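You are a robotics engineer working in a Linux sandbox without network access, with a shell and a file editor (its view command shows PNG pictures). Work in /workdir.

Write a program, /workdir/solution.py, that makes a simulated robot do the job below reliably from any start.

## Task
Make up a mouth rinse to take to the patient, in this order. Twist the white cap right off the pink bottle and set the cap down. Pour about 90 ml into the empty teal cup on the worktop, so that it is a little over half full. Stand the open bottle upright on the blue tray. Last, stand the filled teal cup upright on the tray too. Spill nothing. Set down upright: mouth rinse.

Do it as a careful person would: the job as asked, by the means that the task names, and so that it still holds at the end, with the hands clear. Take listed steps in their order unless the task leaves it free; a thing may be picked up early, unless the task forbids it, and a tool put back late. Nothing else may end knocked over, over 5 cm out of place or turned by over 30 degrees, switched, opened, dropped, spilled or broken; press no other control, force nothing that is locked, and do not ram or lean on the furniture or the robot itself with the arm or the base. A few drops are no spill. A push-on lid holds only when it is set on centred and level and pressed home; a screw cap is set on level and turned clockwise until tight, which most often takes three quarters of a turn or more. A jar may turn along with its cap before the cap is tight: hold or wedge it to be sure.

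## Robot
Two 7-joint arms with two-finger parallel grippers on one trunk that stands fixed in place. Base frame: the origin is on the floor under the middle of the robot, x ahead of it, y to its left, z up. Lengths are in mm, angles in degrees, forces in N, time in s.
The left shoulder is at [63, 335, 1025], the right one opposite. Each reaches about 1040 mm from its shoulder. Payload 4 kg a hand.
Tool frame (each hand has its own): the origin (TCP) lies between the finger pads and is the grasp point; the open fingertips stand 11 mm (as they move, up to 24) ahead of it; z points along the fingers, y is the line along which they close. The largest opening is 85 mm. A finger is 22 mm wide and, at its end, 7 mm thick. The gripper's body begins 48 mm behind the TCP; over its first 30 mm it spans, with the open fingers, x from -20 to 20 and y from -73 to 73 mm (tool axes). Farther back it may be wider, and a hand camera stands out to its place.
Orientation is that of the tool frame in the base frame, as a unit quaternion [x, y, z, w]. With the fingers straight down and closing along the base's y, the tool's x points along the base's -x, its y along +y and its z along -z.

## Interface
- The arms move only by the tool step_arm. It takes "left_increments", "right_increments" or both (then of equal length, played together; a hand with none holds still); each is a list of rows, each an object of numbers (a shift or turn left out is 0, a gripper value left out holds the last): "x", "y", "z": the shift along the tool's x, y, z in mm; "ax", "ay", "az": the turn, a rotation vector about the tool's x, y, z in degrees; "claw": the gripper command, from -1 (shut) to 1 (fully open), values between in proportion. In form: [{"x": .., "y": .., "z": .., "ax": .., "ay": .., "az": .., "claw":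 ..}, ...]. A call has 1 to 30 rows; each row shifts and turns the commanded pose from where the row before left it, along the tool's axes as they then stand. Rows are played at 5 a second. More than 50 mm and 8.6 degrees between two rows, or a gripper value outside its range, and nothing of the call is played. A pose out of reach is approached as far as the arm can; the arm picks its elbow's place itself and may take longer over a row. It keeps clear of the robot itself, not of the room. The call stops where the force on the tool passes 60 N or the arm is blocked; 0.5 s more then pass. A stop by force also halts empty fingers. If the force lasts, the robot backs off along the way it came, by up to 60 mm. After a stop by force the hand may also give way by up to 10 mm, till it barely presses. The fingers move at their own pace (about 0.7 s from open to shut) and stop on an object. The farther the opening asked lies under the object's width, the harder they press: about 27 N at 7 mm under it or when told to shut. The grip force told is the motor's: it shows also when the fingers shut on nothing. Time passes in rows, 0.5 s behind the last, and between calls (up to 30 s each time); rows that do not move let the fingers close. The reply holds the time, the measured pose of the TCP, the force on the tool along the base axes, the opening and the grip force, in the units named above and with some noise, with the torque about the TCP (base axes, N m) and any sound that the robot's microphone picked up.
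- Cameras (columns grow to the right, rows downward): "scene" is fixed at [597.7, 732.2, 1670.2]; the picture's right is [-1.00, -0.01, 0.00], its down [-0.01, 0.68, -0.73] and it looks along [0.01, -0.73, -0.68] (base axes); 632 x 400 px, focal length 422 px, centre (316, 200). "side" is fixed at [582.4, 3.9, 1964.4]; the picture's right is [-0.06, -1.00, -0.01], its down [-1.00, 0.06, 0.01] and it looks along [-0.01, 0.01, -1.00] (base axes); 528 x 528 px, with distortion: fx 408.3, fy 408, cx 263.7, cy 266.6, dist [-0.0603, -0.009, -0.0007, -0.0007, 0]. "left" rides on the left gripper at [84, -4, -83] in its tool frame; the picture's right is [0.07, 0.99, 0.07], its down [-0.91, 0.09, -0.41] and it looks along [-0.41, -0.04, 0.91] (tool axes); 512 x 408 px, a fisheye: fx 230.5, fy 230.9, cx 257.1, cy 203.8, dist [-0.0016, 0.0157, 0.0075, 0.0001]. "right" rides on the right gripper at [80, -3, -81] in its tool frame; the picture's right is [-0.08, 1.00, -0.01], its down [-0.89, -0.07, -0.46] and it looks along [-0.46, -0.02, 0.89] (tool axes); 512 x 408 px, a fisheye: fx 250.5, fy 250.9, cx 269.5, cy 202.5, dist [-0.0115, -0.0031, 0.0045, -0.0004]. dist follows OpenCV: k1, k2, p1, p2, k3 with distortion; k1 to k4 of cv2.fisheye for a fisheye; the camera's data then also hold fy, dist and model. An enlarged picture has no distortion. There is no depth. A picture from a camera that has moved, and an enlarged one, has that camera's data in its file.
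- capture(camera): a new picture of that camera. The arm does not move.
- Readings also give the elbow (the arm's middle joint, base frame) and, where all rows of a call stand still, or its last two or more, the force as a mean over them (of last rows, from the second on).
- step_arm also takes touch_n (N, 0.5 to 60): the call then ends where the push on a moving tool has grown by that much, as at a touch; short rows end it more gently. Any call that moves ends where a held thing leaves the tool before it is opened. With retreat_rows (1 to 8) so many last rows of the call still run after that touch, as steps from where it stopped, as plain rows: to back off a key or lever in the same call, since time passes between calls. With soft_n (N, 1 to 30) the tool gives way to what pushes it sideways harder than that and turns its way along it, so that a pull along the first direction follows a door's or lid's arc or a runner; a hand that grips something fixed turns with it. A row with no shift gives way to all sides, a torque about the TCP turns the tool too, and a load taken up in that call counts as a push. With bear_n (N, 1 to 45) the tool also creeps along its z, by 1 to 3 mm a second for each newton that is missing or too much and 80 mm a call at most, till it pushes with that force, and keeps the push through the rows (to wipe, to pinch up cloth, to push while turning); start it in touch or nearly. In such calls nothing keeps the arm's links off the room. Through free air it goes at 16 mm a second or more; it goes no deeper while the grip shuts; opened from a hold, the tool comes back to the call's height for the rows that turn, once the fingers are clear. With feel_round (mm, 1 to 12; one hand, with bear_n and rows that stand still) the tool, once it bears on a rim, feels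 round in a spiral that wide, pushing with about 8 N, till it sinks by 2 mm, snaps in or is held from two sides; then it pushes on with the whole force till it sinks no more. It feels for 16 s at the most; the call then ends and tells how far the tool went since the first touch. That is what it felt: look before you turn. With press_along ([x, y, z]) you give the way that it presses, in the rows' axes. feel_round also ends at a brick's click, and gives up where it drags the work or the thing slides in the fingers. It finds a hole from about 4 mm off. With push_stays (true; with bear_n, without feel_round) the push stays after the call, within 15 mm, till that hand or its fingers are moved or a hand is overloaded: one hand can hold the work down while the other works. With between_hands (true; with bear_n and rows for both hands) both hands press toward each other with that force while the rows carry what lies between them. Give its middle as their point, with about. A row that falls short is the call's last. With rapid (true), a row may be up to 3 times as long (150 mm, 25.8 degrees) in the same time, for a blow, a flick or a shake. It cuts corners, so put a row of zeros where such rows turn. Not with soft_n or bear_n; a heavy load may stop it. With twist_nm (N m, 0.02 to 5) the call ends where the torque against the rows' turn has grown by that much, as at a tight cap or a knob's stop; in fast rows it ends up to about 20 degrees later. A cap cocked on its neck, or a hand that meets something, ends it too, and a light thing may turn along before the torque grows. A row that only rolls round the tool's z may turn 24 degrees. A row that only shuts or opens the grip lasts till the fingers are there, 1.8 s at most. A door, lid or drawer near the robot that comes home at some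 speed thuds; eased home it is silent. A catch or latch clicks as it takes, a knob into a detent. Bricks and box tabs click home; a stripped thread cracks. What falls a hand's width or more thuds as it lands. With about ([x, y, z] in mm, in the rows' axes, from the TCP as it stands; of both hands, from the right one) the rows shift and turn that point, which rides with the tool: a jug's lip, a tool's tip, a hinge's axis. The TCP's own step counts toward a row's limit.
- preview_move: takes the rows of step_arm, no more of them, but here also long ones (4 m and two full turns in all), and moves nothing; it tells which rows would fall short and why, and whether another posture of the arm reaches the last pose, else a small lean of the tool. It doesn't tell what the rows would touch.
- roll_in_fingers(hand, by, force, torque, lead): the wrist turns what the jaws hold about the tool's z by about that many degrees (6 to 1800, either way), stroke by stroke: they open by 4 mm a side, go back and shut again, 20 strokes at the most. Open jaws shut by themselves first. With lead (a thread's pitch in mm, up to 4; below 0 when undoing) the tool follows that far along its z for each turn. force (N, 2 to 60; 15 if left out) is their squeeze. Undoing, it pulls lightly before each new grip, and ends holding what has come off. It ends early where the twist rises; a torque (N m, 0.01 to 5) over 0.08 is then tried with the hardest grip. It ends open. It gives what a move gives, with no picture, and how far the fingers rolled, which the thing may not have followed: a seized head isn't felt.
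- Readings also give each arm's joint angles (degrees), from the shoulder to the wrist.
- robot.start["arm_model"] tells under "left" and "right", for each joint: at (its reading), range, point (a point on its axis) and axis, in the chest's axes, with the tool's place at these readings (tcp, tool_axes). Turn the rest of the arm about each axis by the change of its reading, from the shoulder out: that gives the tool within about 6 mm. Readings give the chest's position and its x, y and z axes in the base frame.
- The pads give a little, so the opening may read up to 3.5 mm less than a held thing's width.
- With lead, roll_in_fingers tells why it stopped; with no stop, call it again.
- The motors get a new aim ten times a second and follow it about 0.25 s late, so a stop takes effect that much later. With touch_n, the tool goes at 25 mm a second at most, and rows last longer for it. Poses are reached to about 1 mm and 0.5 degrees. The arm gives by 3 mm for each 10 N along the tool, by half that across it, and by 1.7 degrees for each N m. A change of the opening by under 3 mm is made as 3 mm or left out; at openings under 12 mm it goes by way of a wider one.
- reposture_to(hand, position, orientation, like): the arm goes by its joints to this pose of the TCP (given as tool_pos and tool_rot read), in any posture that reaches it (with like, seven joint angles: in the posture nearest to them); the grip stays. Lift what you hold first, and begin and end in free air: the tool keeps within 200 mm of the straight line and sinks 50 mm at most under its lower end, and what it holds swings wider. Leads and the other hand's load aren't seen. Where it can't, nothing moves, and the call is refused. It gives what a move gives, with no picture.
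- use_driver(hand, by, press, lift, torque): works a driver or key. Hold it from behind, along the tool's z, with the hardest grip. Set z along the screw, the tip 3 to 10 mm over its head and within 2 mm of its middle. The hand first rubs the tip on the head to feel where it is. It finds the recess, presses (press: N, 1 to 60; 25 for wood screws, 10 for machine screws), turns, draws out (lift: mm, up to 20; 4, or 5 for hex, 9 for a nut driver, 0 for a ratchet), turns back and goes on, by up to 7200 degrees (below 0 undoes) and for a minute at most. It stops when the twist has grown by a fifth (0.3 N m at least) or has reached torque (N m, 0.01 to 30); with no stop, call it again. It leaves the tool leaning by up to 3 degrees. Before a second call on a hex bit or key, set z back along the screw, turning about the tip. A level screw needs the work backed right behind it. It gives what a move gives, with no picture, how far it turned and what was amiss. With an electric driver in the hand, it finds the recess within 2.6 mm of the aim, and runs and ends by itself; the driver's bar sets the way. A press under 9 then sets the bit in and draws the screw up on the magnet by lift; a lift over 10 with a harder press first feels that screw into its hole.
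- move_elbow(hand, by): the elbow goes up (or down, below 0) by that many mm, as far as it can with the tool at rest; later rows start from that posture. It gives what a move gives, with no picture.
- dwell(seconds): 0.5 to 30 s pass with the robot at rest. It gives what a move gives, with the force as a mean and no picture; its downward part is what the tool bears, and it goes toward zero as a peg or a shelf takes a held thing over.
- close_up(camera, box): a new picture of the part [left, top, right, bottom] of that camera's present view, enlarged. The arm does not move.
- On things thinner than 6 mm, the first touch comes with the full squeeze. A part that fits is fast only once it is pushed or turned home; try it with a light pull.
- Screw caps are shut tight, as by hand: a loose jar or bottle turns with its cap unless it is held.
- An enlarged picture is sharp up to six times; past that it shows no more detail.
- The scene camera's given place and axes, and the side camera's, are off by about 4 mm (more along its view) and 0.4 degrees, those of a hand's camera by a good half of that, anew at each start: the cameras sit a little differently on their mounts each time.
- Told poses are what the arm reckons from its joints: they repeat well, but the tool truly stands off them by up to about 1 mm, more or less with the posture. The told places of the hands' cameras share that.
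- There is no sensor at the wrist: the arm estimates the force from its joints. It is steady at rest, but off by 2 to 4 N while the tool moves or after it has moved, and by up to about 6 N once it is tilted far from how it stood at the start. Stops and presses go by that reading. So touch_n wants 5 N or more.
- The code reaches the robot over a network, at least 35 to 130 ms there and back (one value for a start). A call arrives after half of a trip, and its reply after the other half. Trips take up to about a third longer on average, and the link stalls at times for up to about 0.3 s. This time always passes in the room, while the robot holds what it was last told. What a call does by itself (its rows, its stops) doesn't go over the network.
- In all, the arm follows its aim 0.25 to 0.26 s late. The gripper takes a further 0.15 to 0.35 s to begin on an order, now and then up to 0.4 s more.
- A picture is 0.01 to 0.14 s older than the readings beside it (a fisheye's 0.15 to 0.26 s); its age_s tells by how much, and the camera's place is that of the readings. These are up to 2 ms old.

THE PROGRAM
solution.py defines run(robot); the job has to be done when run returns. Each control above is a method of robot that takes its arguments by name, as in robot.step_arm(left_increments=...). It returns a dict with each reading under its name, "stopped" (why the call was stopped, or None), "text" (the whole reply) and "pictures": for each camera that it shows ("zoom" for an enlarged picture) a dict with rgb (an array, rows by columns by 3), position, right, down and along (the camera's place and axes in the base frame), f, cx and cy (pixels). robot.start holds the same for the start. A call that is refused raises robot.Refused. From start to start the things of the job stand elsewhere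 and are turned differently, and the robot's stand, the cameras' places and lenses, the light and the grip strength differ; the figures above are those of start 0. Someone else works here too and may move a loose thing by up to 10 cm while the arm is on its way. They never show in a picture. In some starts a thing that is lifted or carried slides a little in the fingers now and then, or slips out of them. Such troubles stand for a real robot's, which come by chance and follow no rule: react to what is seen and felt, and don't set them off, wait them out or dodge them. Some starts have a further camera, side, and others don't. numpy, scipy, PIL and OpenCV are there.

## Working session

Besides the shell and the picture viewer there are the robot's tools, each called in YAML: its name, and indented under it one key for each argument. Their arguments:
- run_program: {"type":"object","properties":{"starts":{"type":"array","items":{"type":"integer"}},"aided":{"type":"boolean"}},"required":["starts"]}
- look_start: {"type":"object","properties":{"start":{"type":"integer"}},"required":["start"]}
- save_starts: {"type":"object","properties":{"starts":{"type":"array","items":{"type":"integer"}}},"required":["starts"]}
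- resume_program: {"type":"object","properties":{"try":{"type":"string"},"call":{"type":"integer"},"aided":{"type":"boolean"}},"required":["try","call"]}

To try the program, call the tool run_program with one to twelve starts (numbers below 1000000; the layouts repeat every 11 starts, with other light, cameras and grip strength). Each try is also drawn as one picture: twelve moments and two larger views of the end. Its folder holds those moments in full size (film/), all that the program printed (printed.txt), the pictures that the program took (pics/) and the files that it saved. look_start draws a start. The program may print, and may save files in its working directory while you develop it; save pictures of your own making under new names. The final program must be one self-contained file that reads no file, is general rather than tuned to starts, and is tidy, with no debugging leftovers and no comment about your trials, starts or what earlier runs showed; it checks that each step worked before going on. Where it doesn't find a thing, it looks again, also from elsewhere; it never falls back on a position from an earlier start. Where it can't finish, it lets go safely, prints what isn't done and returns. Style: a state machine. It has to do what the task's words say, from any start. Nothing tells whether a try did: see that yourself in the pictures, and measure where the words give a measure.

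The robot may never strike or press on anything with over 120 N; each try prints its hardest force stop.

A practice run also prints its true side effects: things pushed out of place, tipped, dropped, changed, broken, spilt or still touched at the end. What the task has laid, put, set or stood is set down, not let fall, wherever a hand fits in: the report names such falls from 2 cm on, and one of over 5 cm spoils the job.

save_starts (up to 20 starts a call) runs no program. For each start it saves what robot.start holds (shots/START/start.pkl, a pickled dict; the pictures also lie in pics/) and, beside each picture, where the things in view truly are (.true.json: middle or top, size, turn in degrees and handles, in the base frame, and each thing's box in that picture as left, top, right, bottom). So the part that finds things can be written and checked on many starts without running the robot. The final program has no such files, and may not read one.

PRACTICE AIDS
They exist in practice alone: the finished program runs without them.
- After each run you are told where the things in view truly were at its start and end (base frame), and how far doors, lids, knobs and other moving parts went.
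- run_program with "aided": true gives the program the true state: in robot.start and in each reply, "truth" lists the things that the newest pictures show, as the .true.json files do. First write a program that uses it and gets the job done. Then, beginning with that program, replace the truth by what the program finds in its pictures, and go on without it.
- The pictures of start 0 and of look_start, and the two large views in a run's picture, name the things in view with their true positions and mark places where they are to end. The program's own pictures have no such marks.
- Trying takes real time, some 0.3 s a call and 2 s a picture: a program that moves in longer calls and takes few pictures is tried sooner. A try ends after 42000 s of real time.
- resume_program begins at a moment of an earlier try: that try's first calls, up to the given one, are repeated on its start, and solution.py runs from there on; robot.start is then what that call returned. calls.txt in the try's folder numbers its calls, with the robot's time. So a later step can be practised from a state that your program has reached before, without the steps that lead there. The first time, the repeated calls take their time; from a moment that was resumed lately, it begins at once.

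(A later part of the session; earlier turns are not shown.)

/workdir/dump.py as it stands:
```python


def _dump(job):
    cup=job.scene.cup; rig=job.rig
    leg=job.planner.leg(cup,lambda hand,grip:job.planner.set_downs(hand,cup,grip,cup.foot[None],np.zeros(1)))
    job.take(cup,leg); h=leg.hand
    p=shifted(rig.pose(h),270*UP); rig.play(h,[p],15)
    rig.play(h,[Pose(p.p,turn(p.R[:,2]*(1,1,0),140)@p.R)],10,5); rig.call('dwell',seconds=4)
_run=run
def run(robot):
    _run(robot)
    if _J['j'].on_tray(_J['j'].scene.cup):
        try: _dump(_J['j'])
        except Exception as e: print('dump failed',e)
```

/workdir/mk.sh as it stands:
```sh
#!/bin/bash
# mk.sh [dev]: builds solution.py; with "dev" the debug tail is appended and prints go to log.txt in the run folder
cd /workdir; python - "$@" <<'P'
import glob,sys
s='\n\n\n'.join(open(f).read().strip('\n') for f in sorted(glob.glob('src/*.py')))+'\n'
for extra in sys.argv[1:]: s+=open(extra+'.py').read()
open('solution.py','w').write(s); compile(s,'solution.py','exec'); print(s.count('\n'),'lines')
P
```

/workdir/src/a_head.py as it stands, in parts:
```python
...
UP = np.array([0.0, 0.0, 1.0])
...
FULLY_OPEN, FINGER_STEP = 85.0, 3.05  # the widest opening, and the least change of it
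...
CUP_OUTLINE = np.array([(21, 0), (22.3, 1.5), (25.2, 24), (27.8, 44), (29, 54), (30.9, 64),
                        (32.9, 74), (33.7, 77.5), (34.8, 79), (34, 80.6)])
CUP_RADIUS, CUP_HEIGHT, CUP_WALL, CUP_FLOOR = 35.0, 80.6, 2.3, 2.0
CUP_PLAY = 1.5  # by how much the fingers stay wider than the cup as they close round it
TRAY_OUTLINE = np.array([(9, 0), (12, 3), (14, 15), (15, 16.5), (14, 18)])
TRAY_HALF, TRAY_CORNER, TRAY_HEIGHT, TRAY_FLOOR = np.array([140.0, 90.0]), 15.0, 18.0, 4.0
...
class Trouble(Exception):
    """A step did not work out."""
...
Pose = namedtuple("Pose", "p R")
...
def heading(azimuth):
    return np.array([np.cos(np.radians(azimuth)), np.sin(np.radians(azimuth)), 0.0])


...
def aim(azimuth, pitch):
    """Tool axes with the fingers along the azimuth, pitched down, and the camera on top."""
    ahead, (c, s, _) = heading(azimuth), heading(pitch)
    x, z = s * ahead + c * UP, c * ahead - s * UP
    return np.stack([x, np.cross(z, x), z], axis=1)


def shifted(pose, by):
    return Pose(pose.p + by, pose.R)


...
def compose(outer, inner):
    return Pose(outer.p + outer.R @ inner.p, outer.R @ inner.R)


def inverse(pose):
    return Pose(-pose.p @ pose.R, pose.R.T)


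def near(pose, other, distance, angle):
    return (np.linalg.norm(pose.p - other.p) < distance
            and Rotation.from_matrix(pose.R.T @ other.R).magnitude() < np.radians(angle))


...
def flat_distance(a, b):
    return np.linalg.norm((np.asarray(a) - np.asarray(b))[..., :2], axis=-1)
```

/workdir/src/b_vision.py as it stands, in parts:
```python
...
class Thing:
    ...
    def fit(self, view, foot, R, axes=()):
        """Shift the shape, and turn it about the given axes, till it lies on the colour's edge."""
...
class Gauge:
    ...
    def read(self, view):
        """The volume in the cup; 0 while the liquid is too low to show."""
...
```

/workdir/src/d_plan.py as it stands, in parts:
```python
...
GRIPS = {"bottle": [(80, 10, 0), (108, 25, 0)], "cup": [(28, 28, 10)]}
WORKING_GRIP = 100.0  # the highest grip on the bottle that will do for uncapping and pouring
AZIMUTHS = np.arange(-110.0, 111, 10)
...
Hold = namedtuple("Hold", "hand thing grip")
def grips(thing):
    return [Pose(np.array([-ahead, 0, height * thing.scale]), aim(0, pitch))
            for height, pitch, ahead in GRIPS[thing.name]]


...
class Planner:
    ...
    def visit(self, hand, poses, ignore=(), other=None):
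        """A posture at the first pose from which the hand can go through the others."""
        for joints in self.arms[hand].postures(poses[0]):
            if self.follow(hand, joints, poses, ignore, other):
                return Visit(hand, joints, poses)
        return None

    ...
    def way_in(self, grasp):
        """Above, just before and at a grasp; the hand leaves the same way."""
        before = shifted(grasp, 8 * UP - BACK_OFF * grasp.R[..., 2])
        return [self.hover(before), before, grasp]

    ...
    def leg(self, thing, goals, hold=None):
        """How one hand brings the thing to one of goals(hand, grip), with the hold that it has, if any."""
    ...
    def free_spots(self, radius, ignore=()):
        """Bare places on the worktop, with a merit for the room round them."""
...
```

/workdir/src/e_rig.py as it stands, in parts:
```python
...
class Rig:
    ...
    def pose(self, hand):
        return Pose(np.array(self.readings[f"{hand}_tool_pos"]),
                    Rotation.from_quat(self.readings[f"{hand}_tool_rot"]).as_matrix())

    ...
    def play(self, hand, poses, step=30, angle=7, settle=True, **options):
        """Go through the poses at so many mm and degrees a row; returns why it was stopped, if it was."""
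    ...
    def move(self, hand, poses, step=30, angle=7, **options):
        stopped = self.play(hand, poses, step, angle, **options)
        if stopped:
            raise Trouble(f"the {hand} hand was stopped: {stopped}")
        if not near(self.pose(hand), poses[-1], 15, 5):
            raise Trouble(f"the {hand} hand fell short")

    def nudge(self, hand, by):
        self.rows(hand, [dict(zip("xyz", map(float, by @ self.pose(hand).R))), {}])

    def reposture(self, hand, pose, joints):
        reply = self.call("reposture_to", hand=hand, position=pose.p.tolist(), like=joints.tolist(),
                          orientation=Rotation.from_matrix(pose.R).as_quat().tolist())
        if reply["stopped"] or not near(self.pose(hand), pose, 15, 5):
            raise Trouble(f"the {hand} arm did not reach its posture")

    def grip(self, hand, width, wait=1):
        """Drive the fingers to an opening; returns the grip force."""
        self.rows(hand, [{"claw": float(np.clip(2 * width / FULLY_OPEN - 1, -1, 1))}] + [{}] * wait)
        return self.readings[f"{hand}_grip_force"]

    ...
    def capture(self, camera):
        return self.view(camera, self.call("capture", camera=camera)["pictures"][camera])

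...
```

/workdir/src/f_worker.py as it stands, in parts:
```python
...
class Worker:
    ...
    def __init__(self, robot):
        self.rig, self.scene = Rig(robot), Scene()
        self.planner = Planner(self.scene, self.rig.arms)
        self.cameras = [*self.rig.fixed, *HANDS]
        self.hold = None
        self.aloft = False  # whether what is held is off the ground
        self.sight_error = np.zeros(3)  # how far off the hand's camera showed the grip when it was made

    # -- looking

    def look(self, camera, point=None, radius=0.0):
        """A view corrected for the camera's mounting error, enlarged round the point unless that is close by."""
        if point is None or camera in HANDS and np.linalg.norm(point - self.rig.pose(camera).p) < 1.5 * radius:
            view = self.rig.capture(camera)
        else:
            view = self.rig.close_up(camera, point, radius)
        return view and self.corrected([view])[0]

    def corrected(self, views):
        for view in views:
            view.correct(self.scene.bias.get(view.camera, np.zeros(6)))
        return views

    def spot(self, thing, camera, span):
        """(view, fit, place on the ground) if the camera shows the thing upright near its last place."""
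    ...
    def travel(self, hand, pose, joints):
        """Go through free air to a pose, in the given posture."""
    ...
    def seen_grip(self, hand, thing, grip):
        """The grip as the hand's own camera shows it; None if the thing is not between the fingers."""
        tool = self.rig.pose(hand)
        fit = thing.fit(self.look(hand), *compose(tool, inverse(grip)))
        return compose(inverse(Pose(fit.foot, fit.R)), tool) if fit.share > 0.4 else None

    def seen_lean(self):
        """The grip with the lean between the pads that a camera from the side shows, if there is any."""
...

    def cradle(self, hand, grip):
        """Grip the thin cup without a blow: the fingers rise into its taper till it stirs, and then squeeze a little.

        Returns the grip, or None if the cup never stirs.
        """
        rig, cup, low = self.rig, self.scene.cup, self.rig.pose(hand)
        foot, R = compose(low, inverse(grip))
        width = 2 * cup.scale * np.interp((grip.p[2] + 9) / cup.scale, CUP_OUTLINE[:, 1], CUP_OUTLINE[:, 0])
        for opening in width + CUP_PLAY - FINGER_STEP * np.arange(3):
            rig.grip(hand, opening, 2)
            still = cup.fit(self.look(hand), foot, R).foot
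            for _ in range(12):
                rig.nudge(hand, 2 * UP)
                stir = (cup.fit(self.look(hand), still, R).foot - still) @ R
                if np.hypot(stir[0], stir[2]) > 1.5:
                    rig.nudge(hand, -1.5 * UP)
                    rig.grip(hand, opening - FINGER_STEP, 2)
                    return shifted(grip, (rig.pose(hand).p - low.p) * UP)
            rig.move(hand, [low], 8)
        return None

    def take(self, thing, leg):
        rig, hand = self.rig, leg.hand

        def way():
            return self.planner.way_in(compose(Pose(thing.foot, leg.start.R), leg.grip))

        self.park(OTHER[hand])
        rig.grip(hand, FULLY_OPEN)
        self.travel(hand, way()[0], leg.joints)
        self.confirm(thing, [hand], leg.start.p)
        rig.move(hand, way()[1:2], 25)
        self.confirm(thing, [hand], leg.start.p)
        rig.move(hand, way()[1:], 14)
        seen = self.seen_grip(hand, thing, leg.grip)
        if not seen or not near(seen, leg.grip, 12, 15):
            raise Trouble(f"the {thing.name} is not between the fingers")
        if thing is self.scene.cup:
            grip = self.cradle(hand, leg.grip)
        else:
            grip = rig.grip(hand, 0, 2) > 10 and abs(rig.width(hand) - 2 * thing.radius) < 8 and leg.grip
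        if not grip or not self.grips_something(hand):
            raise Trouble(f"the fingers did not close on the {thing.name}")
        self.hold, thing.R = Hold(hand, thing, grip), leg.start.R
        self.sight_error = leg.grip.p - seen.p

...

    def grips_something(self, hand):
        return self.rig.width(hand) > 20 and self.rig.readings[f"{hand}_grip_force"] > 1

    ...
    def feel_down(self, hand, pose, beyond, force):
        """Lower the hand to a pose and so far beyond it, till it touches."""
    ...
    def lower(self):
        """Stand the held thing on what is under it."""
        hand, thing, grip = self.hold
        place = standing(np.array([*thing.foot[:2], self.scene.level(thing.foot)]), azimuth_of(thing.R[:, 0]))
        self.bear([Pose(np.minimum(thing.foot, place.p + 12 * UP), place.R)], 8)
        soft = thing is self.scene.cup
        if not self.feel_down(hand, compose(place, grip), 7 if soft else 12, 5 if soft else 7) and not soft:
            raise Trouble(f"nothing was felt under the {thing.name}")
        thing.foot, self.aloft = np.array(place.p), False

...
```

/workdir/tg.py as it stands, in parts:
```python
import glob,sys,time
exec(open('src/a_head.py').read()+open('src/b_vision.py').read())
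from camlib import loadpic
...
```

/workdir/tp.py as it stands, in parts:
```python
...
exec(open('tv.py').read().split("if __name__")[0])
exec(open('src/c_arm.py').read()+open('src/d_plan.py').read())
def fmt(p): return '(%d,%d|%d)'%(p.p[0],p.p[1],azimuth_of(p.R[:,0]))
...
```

```bash
cd /workdir; cat > exp/x4.py <<'E'
RES=('012_start9',200)
def main(job,robot):
    cup=job.scene.cup; rig=job.rig; h='right'
    def T(): return min((u for u in rig.readings['truth'] if u['name']=='rinse cup'),key=lambda u:abs(u['centre'][0]-743))
    def say(tag): t=T(); print(tag,'h%.0f a%.0f t%d f%.1f'%(rig.pose(h).p[2]-t['centre'][2]+40,(t['centre']-rig.pose(h).p)@heading(az),t['tilt'],rig.readings[h+'_grip_force']),'STOP' if rig.readings['stopped'] else '',end=' | ')
    first=True; C=np.array([743,-335,860.]); yaw=34
    for rel,pitch in ((0,28),(3,28),(6,28),(12,28),(18,28),(0,22),(-3,22),(-8,22)):
        az=rel+yaw-34
        g=Pose(C+28*UP-10*heading(az),aim(az,pitch)); way=job.planner.way_in(g)
        if first: v=job.planner.visit(h,way,[cup]); job.travel(h,way[0],v.joints); rig.move(h,way[1:2]); first=False
        rig.move(h,[g],10); rig.capture(h); rig.grip(h,54.5,2); print('\n',rel,pitch,end=': ')
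        up=shifted(g,50*UP)
        rig.play(h,[up],3); say('up')
        rig.play(h,[shifted(up,(0,250,0))],18); say('out')
        rig.play(h,[shifted(up,(-100,250,0))],18); say('back')
        rig.play(h,[up],18); say('home')
        for _ in range(3):
            if not rig.play(h,[g],3): break
            say('down')
        say('down'); rig.grip(h,85,2); t=T(); print(np.array(t['centre'][:2])-C[:2],t['yaw']-yaw,end=''); C[:2]=t['centre'][:2]; yaw=t['yaw']
E
./mk.sh dev res exp/x4
```

```text
1795 lines
```

resume_program:
  try: "012_start9"
  call: 200
  aided: true

```text
start 9: the program ran to its end; ended at 433 s after 75 calls; force stops 0; side effects: the hand isn't clear of st rinse cup; picture: runs/036_start9/film.png
truly, at the start (base frame, mm): mouth rinse bottle middle [756.0, -6.0, 954.0], turned -51.0 degrees; rinse cup middle [743.0, -335.0, 900.0], turned 34.0 degrees; instrument tray middle [777.0, 395.0, 869.0], turned -26.0 degrees; lid middle [756.0, -6.0, 1043.0], turned -51.0 degrees
truly, at the end (base frame, mm): mouth rinse bottle middle [827.0, 354.0, 958.0], turned -20.0 degrees; rinse cup middle [744.0, -337.0, 900.0], turned 36.0 degrees; instrument tray middle [777.0, 395.0, 869.0], turned -26.0 degrees; lid middle [631.0, -471.0, 868.0], turned 90.0 degrees; rinse cup middle [920.0, -418.0, 900.0], turned -88.0 degrees; deep cabinet top drawer middle [693.0, -131.0, 585.0], slid to 0.0 (shut 0.0, open 360.0); hypochlorite bottle middle [911.0, -706.0, 972.0], turned -172.0 degrees; alginate tub middle [620.0, -603.0, 561.0], turned -146.0 degrees
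truly, parts that move: deep cabinet top drawer slides from 0 (shut) to 360 (open) mm: 0 at the start, 0 to 0 on the way, 0 at the end

 0 28: up h43 a9 t2 f0.9  | out h43 a9 t4 f1.4  | back h44 a10 t4 f0.7  | home h44 a10 t4 f0.9  | down h29 a10 t0 f0.1  | [ 0. -1.] 0.0
 3 28: up h40 a10 t2 f0.3  | out h41 a10 t2 f0.9  | back h41 a11 t2 f0.4  | home h41 a10 t2 f0.6  | down h28 a12 t0 f0.0  | [1. 0.] 1.0
 6 28: up h37 a10 t0 f0.4  | out h38 a10 t1 f0.6  | back h38 a10 t1 f1.0  | home h38 a10 t1 f0.9  | down h28 a10 t0 f0.0  | [0. 0.] 1.0
 12 28: up h33 a10 t0 f0.5  | out h33 a10 t0 f0.1  | back h33 a10 t0 f0.0  | home h33 a10 t0 f0.4  | down h27 a10 t0 f0.1  | [0. 1.] 0.0
 18 28: up h33 a11 t0 f0.1  | out h33 a11 t1 f0.9  | back h33 a11 t0 f0.0  | home h33 a11 t0 f0.7  | down h28 a11 t0 f0.1  | [0. 0.] 0.0
 0 22: up h43 a9 t1 f0.7  | out h43 a10 t1 f1.4  | back h43 a10 t1 f0.7  | home h43 a9 t1 f0.7  | down h28 a10 t0 f0.1  | [ 0. -1.] 0.0
 -3 22: up h43 a9 t2 f0.7  | out h42 a9 t2 f0.7  | back h44 a8 t4 f0.2  | home h44 a9 t4 f0.3  | down h29 a9 t0 f0.1  | [-1.  0.] 0.0
 -8 22: up h37 a10 t0 f0.0  | out h38 a10 t0 f0.4  | back h36 a11 t0 f0.2  | home h38 a10 t0 f0.9  | down h28 a10 t0 f0.1  | [ 1. -1.] 0.0
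```

```bash
cd /workdir; python - <<'P'
p='src/f_worker.py'; s=open(p).read()
a=s.index('    def cradle'); b=s.index('    def take')
s=s[:a]+'''    def clamp(self, hand, grip):
        """Shut the fingers on the bottle."""
        bottle = self.scene.bottle
        if self.rig.grip(hand, 0, 2) < 10 or abs(self.rig.width(hand) - 2 * bottle.radius) > 8:
            raise Trouble("the fingers did not close on the bottle")
        self.hold = Hold(hand, bottle, grip)

    def cradle(self, hand, grip):
        """Lift the thin cup without squeezing it: the fingers close round its narrow part and rise into its taper."""
        rig, cup, low = self.rig, self.scene.cup, self.rig.pose(hand)
        width = 2 * cup.scale * np.interp((grip.p[2] + PAD_TOP) / cup.scale, CUP_OUTLINE[:, 1], CUP_OUTLINE[:, 0])
        for opening in (width, width - FINGER_STEP):
            rig.grip(hand, opening, 2)
            rig.play(hand, [shifted(low, CRADLE_RISE * UP)], 3)
            seen = self.seen_grip(hand, cup, shifted(grip, 0.45 * CRADLE_RISE * UP))
            if seen and seen.p[2] < grip.p[2] + CRADLE_RISE - 4:
                self.hold, self.aloft = Hold(hand, cup, seen), True
                cup.foot, cup.R = compose(rig.pose(hand), inverse(seen))
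                return
            rig.play(hand, [low], 3)
        raise Trouble("the cup does not rise with the fingers")

'''+s[b:]
a=s.index('        seen = self.seen_grip(hand, thing, leg.grip)'); b=s.index('    def grips_something')
s=s[:a]+'''        self.sight_error = np.zeros(3)
        seen = self.seen_grip(hand, thing, leg.grip)
        if not seen or not near(seen, leg.grip, 12, 15):
            raise Trouble(f"the {thing.name} is not between the fingers")
        self.sight_error, thing.R = leg.grip.p - seen.p, leg.start.R
        (self.cradle if thing is self.scene.cup else self.clamp)(hand, leg.grip)

    def check_hold(self):
        """Make sure that the thing is still held, and allow for any sliding in the fingers."""
        hand, thing, grip = self.hold
        seen = self.seen_grip(hand, thing, self.seen_lean())
        if not seen or thing is self.scene.bottle and not self.grips_something(hand):
            raise Trouble(f"the {thing.name} has slipped")
        if not near(seen, grip, 2, 1):
            self.hold = Hold(hand, thing, seen)
            thing.foot, thing.R = compose(self.rig.pose(hand), inverse(seen))

'''+s[b:]
s=s.replace('''        return compose(inverse(Pose(fit.foot, fit.R)), tool) if fit.share > 0.4 else None
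''','''        seen = compose(inverse(Pose(fit.foot, fit.R)), tool)
        if fit.share < 0.4 or abs(seen.p[1]) > 10:
            return None
        return Pose((seen.p + self.sight_error) * (1, 0, 1), seen.R)
''')
s=s.replace('''        soft = thing is self.scene.cup
        if not self.feel_down(hand, compose(place, grip), 7 if soft else 12, 5 if soft else 7) and not soft:
            raise Trouble(f"nothing was felt under the {thing.name}")
''','''        if thing is self.scene.cup:
            self.rig.play(hand, [shifted(compose(place, grip), (grips(thing)[0].p - grip.p) * UP)], 3)
        elif not self.feel_down(hand, compose(place, grip), 12, 7):
            raise Trouble("nothing was felt under the bottle")
''')
open(p,'w').write(s)
p='src/a_head.py'; s=open(p).read()
s=s.replace('CUP_PLAY = 1.5  # by how much the fingers stay wider than the cup as they close round it\n','')
open(p,'w').write(s)
p='src/d_plan.py'; s=open(p).read()
s=s.replace('WORKING_GRIP = 100.0','PAD_TOP, CRADLE_RISE = 9.0, 30.0  # how far over the TCP the pads meet the cup; how far they rise to lift it\nWORKING_GRIP = 100.0')
open(p,'w').write(s)
p='src/e_rig.py'; s=open(p).read()
a=s.index('    def nudge'); b=s.index('    def reposture'); s=s[:a]+s[b:]
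open(p,'w').write(s)
p='dump.py'; s=open(p).read()
s=s.replace("p=shifted(rig.pose(h),270*UP); rig.play(h,[p],15)","""p=shifted(rig.pose(h),250*UP); sp=job.planner.free_spots(90)[0]; sp=sp[np.argmin(flat_distance(sp,p.p)+.7*flat_distance(sp,rig.arms[h].shoulder))]
    q=Pose(np.array([*sp[:2],p.p[2]]),p.R); rig.play(h,[p,q],15); p=q""")
open(p,'w').write(s)
P
./mk.sh dev dump
```

```text
1772 lines
```

run_program:
  starts: [4,5,6,7,8,10]
  aided: true

```text
start 4: the program ran to its end; ended at 312 s after 234 calls; force stops 0; side effects: st rinse cup tipped; spilled 84 ml or g; st rinse cup is still touched; something was spilt; picture: runs/037_start4/film.png
truly, at the start (base frame, mm): mouth rinse bottle middle [862.0, -215.0, 948.0], turned 83.0 degrees; rinse cup middle [752.0, -54.0, 895.0], turned 117.0 degrees; instrument tray middle [770.0, 378.0, 863.0], turned -156.0 degrees
truly, at the end (base frame, mm): mouth rinse bottle middle [828.0, 388.0, 952.0], turned 109.0 degrees; rinse cup middle [700.0, 130.0, 1162.0], turned -134.0 degrees; instrument tray middle [770.0, 378.0, 863.0], turned -156.0 degrees
truly, parts that move: surgical motor test button slides from 0 (shut) to 3 (open) mm: -0 at the start, -0 to -0 on the way, -0 at the end; deep cabinet top drawer slides from 0 (shut) to 360 (open) mm: 0 at the start, 0 to 0 on the way, 0 at the end; exam trolley top drawer slides from 0 (shut) to 310 (open) mm: 0 at the start, 0 to 0 on the way, 0 at the end; exam trolley fourth drawer slides from 0 (shut) to 310 (open) mm: 0 at the start, 0 to 0 on the way, 0 at the end; exam trolley third drawer slides from 0 (shut) to 310 (open) mm: 0 at the start, 0 to 0 on the way, 0 at the end
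Done, with 89 ml in the cup.

start 5: the program ran to its end; ended at 311 s after 233 calls; force stops 0; side effects: st rinse cup tipped; spilled 85 ml or g; st rinse cup is still touched; something was spilt; picture: runs/037_start5/film.png
truly, at the start (base frame, mm): mouth rinse bottle middle [926.0, -125.0, 958.0], turned 10.0 degrees; rinse cup middle [646.0, -153.0, 904.0], turned 153.0 degrees; instrument tray middle [726.0, 196.0, 873.0], turned -66.0 degrees
truly, at the end (base frame, mm): mouth rinse bottle middle [716.0, 258.0, 962.0], turned 24.0 degrees; rinse cup middle [664.0, -84.0, 1167.0], turned -73.0 degrees; instrument tray middle [726.0, 196.0, 873.0], turned -66.0 degrees; rinse cup middle [760.0, -387.0, 904.0], turned -95.0 degrees
truly, parts that move: surgical motor test button slides from 0 (shut) to 3 (open) mm: -0 at the start, -0 to -0 on the way, -0 at the end; deep cabinet top drawer slides from 0 (shut) to 360 (open) mm: 0 at the start, 0 to 0 on the way, 0 at the end; exam trolley top drawer slides from 0 (shut) to 310 (open) mm: 0 at the start, 0 to 0 on the way, 0 at the end; exam trolley fourth drawer slides from 0 (shut) to 310 (open) mm: 0 at the start, 0 to 0 on the way, 0 at the end
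Done, with 92 ml in the cup.

start 6: the program ran to its end; ended at 322 s after 258 calls; force stops 0; side effects: st rinse cup tipped; spilled 96 ml or g; st rinse cup is still touched; something was spilt; picture: runs/037_start6/film.png
truly, at the start (base frame, mm): mouth rinse bottle middle [972.0, -37.0, 947.0], turned -137.0 degrees; rinse cup middle [842.0, -39.0, 894.0], turned 106.0 degrees; instrument tray middle [829.0, 194.0, 862.0], turned -137.0 degrees
truly, at the end (base frame, mm): mouth rinse bottle middle [881.0, 224.0, 951.0], turned -117.0 degrees; rinse cup middle [696.0, -48.0, 1182.0], turned -55.0 degrees; instrument tray middle [829.0, 194.0, 862.0], turned -137.0 degrees
truly, parts that move: surgical motor test button slides from 0 (shut) to 3 (open) mm: -0 at the start, -0 to -0 on the way, -0 at the end; deep cabinet top drawer slides from 0 (shut) to 360 (open) mm: 0 at the start, 0 to 0 on the way, 0 at the end; exam trolley top drawer slides from 0 (shut) to 310 (open) mm: 0 at the start, 0 to 0 on the way, 0 at the end; exam trolley fourth drawer slides from 0 (shut) to 310 (open) mm: 0 at the start, 0 to 0 on the way, 0 at the end
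Done, with 100 ml in the cup.

start 7: the program ran to its end; ended at 316 s after 237 calls; force stops 0; side effects: st rinse cup tipped; spilled 86 ml or g; st rinse cup is still touched; something was spilt; picture: runs/037_start7/film.png
truly, at the start (base frame, mm): mouth rinse bottle middle [897.0, -261.0, 931.0], turned -33.0 degrees; rinse cup middle [650.0, -203.0, 879.0], turned 170.0 degrees; instrument tray middle [854.0, 320.0, 848.0], turned 79.0 degrees
truly, at the end (base frame, mm): mouth rinse bottle middle [865.0, 235.0, 935.0], turned -5.0 degrees; rinse cup middle [702.0, 103.0, 1151.0], turned 165.0 degrees; instrument tray middle [854.0, 320.0, 848.0], turned 79.0 degrees; lid middle [602.0, 310.0, 847.0], turned -171.0 degrees
truly, parts that move: surgical motor test button slides from 0 (shut) to 3 (open) mm: -0 at the start, -0 to -0 on the way, -0 at the end; surgical motor power switch turns from -25 (shut) to 25 (open) degrees: -25 at the start, -25 to -25 on the way, -25 at the end; deep cabinet top drawer slides from 0 (shut) to 351 (open) mm: 0 at the start, 0 to 0 on the way, 0 at the end; exam trolley top drawer slides from 0 (shut) to 302 (open) mm: 0 at the start, 0 to 0 on the way, 0 at the end; exam trolley fourth drawer slides from 0 (shut) to 302 (open) mm: 0 at the start, 0 to 0 on the way, 0 at the end; exam trolley third drawer slides from 0 (shut) to 302 (open) mm: 0 at the start, 0 to 0 on the way, 0 at the end
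Done, with 90 ml in the cup.

start 8: the program ran to its end; ended at 339 s after 261 calls; force stops 0; side effects: st rinse cup tipped; spilled 93 ml or g; st rinse cup is still touched; something was spilt; picture: runs/037_start8/film.png
truly, at the start (base frame, mm): mouth rinse bottle middle [716.0, 443.0, 978.0], turned 135.0 degrees; rinse cup middle [903.0, 519.0, 923.0], turned 157.0 degrees; instrument tray middle [550.0, 604.0, 891.0], turned -100.0 degrees; lid middle [716.0, 443.0, 1070.0], turned -145.0 degrees
truly, at the end (base frame, mm): mouth rinse bottle middle [577.0, 665.0, 982.0], turned 107.0 degrees; rinse cup middle [364.0, 696.0, 1184.0], turned -82.0 degrees; instrument tray middle [550.0, 604.0, 891.0], turned -100.0 degrees; lid middle [389.0, 520.0, 890.0], turned 57.0 degrees
truly, parts that move: surgical motor test button slides from 0 (shut) to 3 (open) mm: -0 at the start, -0 to -0 on the way, -0 at the end; exam trolley top drawer slides from 0 (shut) to 317 (open) mm: 0 at the start, 0 to 0 on the way, 0 at the end; exam trolley fourth drawer slides from 0 (shut) to 317 (open) mm: 0 at the start, 0 to 0 on the way, 0 at the end; deep cabinet top drawer slides from 0 (shut) to 368 (open) mm: 0 at the start, 0 to 0 on the way, 0 at the end
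Done, with 99 ml in the cup.

start 10: the program ran to its end; ended at 306 s after 227 calls; force stops 0; side effects: st rinse cup tipped; spilled 84 ml or g; st rinse cup is still touched; something was spilt; picture: runs/037_start10/film.png
truly, at the start (base frame, mm): mouth rinse bottle middle [911.0, 14.0, 943.0], turned -70.0 degrees; rinse cup middle [727.0, -7.0, 890.0], turned -75.0 degrees; instrument tray middle [660.0, 464.0, 859.0], turned -180.0 degrees
truly, at the end (base frame, mm): mouth rinse bottle middle [717.0, 450.0, 947.0], turned 6.0 degrees; rinse cup middle [662.0, 258.0, 1164.0], turned 172.0 degrees; instrument tray middle [660.0, 464.0, 859.0], turned -180.0 degrees
truly, parts that move: surgical motor test button slides from 0 (shut) to 3 (open) mm: -0 at the start, -0 to -0 on the way, -0 at the end; surgical motor power switch turns from -25 (shut) to 25 (open) degrees: -25 at the start, -25 to -25 on the way, -25 at the end; deep cabinet top drawer slides from 0 (shut) to 354 (open) mm: 0 at the start, 0 to 0 on the way, 0 at the end; exam trolley top drawer slides from 0 (shut) to 305 (open) mm: 0 at the start, 0 to 0 on the way, 0 at the end; exam trolley fourth drawer slides from 0 (shut) to 305 (open) mm: 0 at the start, 0 to 0 on the way, 0 at the end; exam trolley third drawer slides from 0 (shut) to 305 (open) mm: 0 at the start, 0 to 0 on the way, 0 at the end
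Done, with 89 ml in the cup.
```

```bash
cd /workdir; sed -i 's/80.6, 2.3, 2.0/80.6, 2.9, 2.0/' src/a_head.py
cat > lg.sh <<'E'
#!/bin/bash
# lg.sh RUNGLOB: short digest of the logs
for d in runs/$1; do echo "--- $d $(cat $d/printed.txt | tr '\n' ';' | cut -c1-300)"; grep -E "==|pour |STOP|SOUND" $d/log.txt | grep -v "come off its" | cut -c1-250 | awk '/==/{printf "%s ",substr($NF,1,5); next} {print}'; echo; done
E
chmod +x lg.sh; ./lg.sh '037*'; for s in 4 5 6 7 8 10; do sed -n '/cup_to_tray/,/inspect/p' runs/037_start$s/log.txt | grep -E "seen" | tail -2| cut -c14-200; done
```

```text
--- runs/037_start10 Done, with 89 ml in the cup.;
surve stand uncap lay_c offer pour [190.8 #161]  pour 85.6:0 87.9:14 88.9:18 89.7:17 91.7:34 92.7:54 93.6:72 79.7:89
bottl cup_t inspe 
--- runs/037_start4 Done, with 89 ml in the cup.;
surve stand uncap lay_c offer pour [201.5 #169]  pour 85.9:0 87.5:18 88.6:10 90.0:22 91.5:37 92.5:54 92.9:69 79.0:89
bottl cup_t inspe 
--- runs/037_start5 Done, with 92 ml in the cup.;
surve stand uncap lay_c offer pour [189.3 #162]  pour 86.2:0 87.5:2 88.8:10 90.8:30 91.4:49 91.8:64 92.4:74 78.5:92
bottl cup_t inspe 
--- runs/037_start6 Done, with 100 ml in the cup.;
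surve stand uncap lay_c offer pour [216.3 #191]  pour 86.1:0 87.5:32 88.4:34 89.2:51 90.3:51 91.9:52 93.2:62 94.6:81 80.8:100
bottl cup_t inspe [317.3 #257] STOP step_arm stopped in row 29 (right hand): the arm was blocked (hand on something outside); the commanded pose is now the measured one

--- runs/037_start7 Done, with 90 ml in the cup.;
surve stand uncap lay_c offer pour [188.8 #163]  pour 87.8:0 88.7:8 90.5:21 91.7:37 92.0:51 93.2:63 93.6:79 80.2:90
bottl cup_t inspe 
--- runs/037_start8 Done, with 99 ml in the cup.;
surve stand uncap lay_c offer pour [215.7 #189]  pour 50.3:34 51.3:33 53.0:0 54.5:0 56.1:0 57.4:0 59.0:0 60.6:0 62.0:0 63.6:0 64.9:0 66.7:0 67.7:0 69.7:0 71.1:0 72.3:0 74.1:0 75.7:0 76.8:0 78.3:0 80.5:0 81.5:0 82.9:0 84.5:0 85.9:0 87.3:0 89.3:0 90.4:0 91.8:41 92.3:60 78.4:81 79.3:81 8
bottl cup_t inspe 
  seen [-10.   -0.   41.4] p28.0 sh0.91 had [-9.5 -0.  41.1] p28.0 w 54.2 0.6 ri:-1.3/0.85  believed-true [-0.9 -0.6] z -0.2 tilt 1
  seen [-9.2  0.  41.2] p28.0 sh0.97 had [-9.5 -0.  41.1] p28.0 w 54.2 0.9 ri:-0.1/0.87  believed-true [-0.2 -0.4] z -0.1 tilt 1
  seen [-10.8  -0.   48.8] p28.0 sh0.92 had [-10.6  -0.   48.4] p28.0 w 55.6 0.4 le:-2.1/0.90  believed-true [1.7 2.4] z -1.2 tilt 2
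  seen [-10.   -0.   47.3] p24.8 sh0.89 had [-10.6  -0.   48.4] p24.8 w 55.6 0.8 le:-3.2/0.84  believed-true [1.6 2.1] z -2.0 tilt 3
  seen [-10.4  -0.   30.8] p28.0 sh0.84 had [-10.4  -0.   30.6] p28.0 w 54.5 0.0 le:0.0/0.91  believed-true [-0.1 -1.4] z 1.9 tilt 1
  seen [-10.2  -0.   30.1] p28.0 sh0.90 had [-10.4  -0.   30.6] p28.0 w 54.5 0.6 le:0.6/0.78  believed-true [ 0.1 -1.6] z 1.3 tilt 0
  seen [-10.5  -0.   37.2] p28.0 sh0.86 had [-10.   -0.   36.1] p28.0 w 53.2 1.2 ri:0.2/0.96  believed-true [-0.6  0.4] z 1.7 tilt 0
  seen [-10.3  -0.   37.4] p28.0 sh0.90 had [-10.   -0.   36.1] p28.0 w 53.6 0.5 sc:0.1/0.39 ri:-1.5/0.80  believed-true [-0.5 -0.1] z 1.8 tilt 0
  seen [-11.5  -0.   50.2] p21.8 sh0.78 had [-13.3  -0.   52.1] p21.8 w 56.4 1.3 ri:-6.2/0.81  believed-true [3.8 0.5] z -0.2 tilt 8
  seen [-10.4  -0.   50.1] p18.4 sh0.84 had [-11.5  -0.   50.2] p18.4 w 56.4 1.5 sc:-3.5/0.78  believed-true [1.8 2.6] z 0.1 tilt 4
  seen [-7.2 -0.  40.9] p19.6 sh0.78 had [-11.1  -0.   44.6] p19.6 w 53.5 0.9 le:-8.4/0.82  believed-true [4.2 1.8] z 0.3 tilt 8
  seen [-7.8 -0.  41.2] p19.6 sh0.88 had [-7.2 -0.  40.9] p19.6 w 53.5 0.9  believed-true [0.5 1.3] z 1.7 tilt 2
```

```bash
cd /workdir && cat mk.sh && wc -l src/* && ls
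```

```text
#!/bin/bash
# mk.sh [dev]: builds solution.py; with "dev" the debug tail is appended and prints go to log.txt in the run folder
cd /workdir; python - "$@" <<'P'
import glob,sys
s='\n\n\n'.join(open(f).read().strip('\n') for f in sorted(glob.glob('src/*.py')))+'\n'
for extra in sys.argv[1:]: s+=open(extra+'.py').read()
open('solution.py','w').write(s); compile(s,'solution.py','exec'); print(s.count('\n'),'lines')
P
  135 src/a_head.py
  428 src/b_vision.py
   82 src/c_arm.py
  416 src/d_plan.py
   93 src/e_rig.py
  258 src/f_worker.py
  277 src/g_job.py
 1689 total
__pycache__
camlib.py
dev.py
dump.py
exp
g.py
lg.sh
m.py
mk.sh
mont.py
pics
rd.py
rect.py
replay.py
res.py
runs
shots
solution.py
src
start0
tg.py
tp.py
tv.py
viz
```

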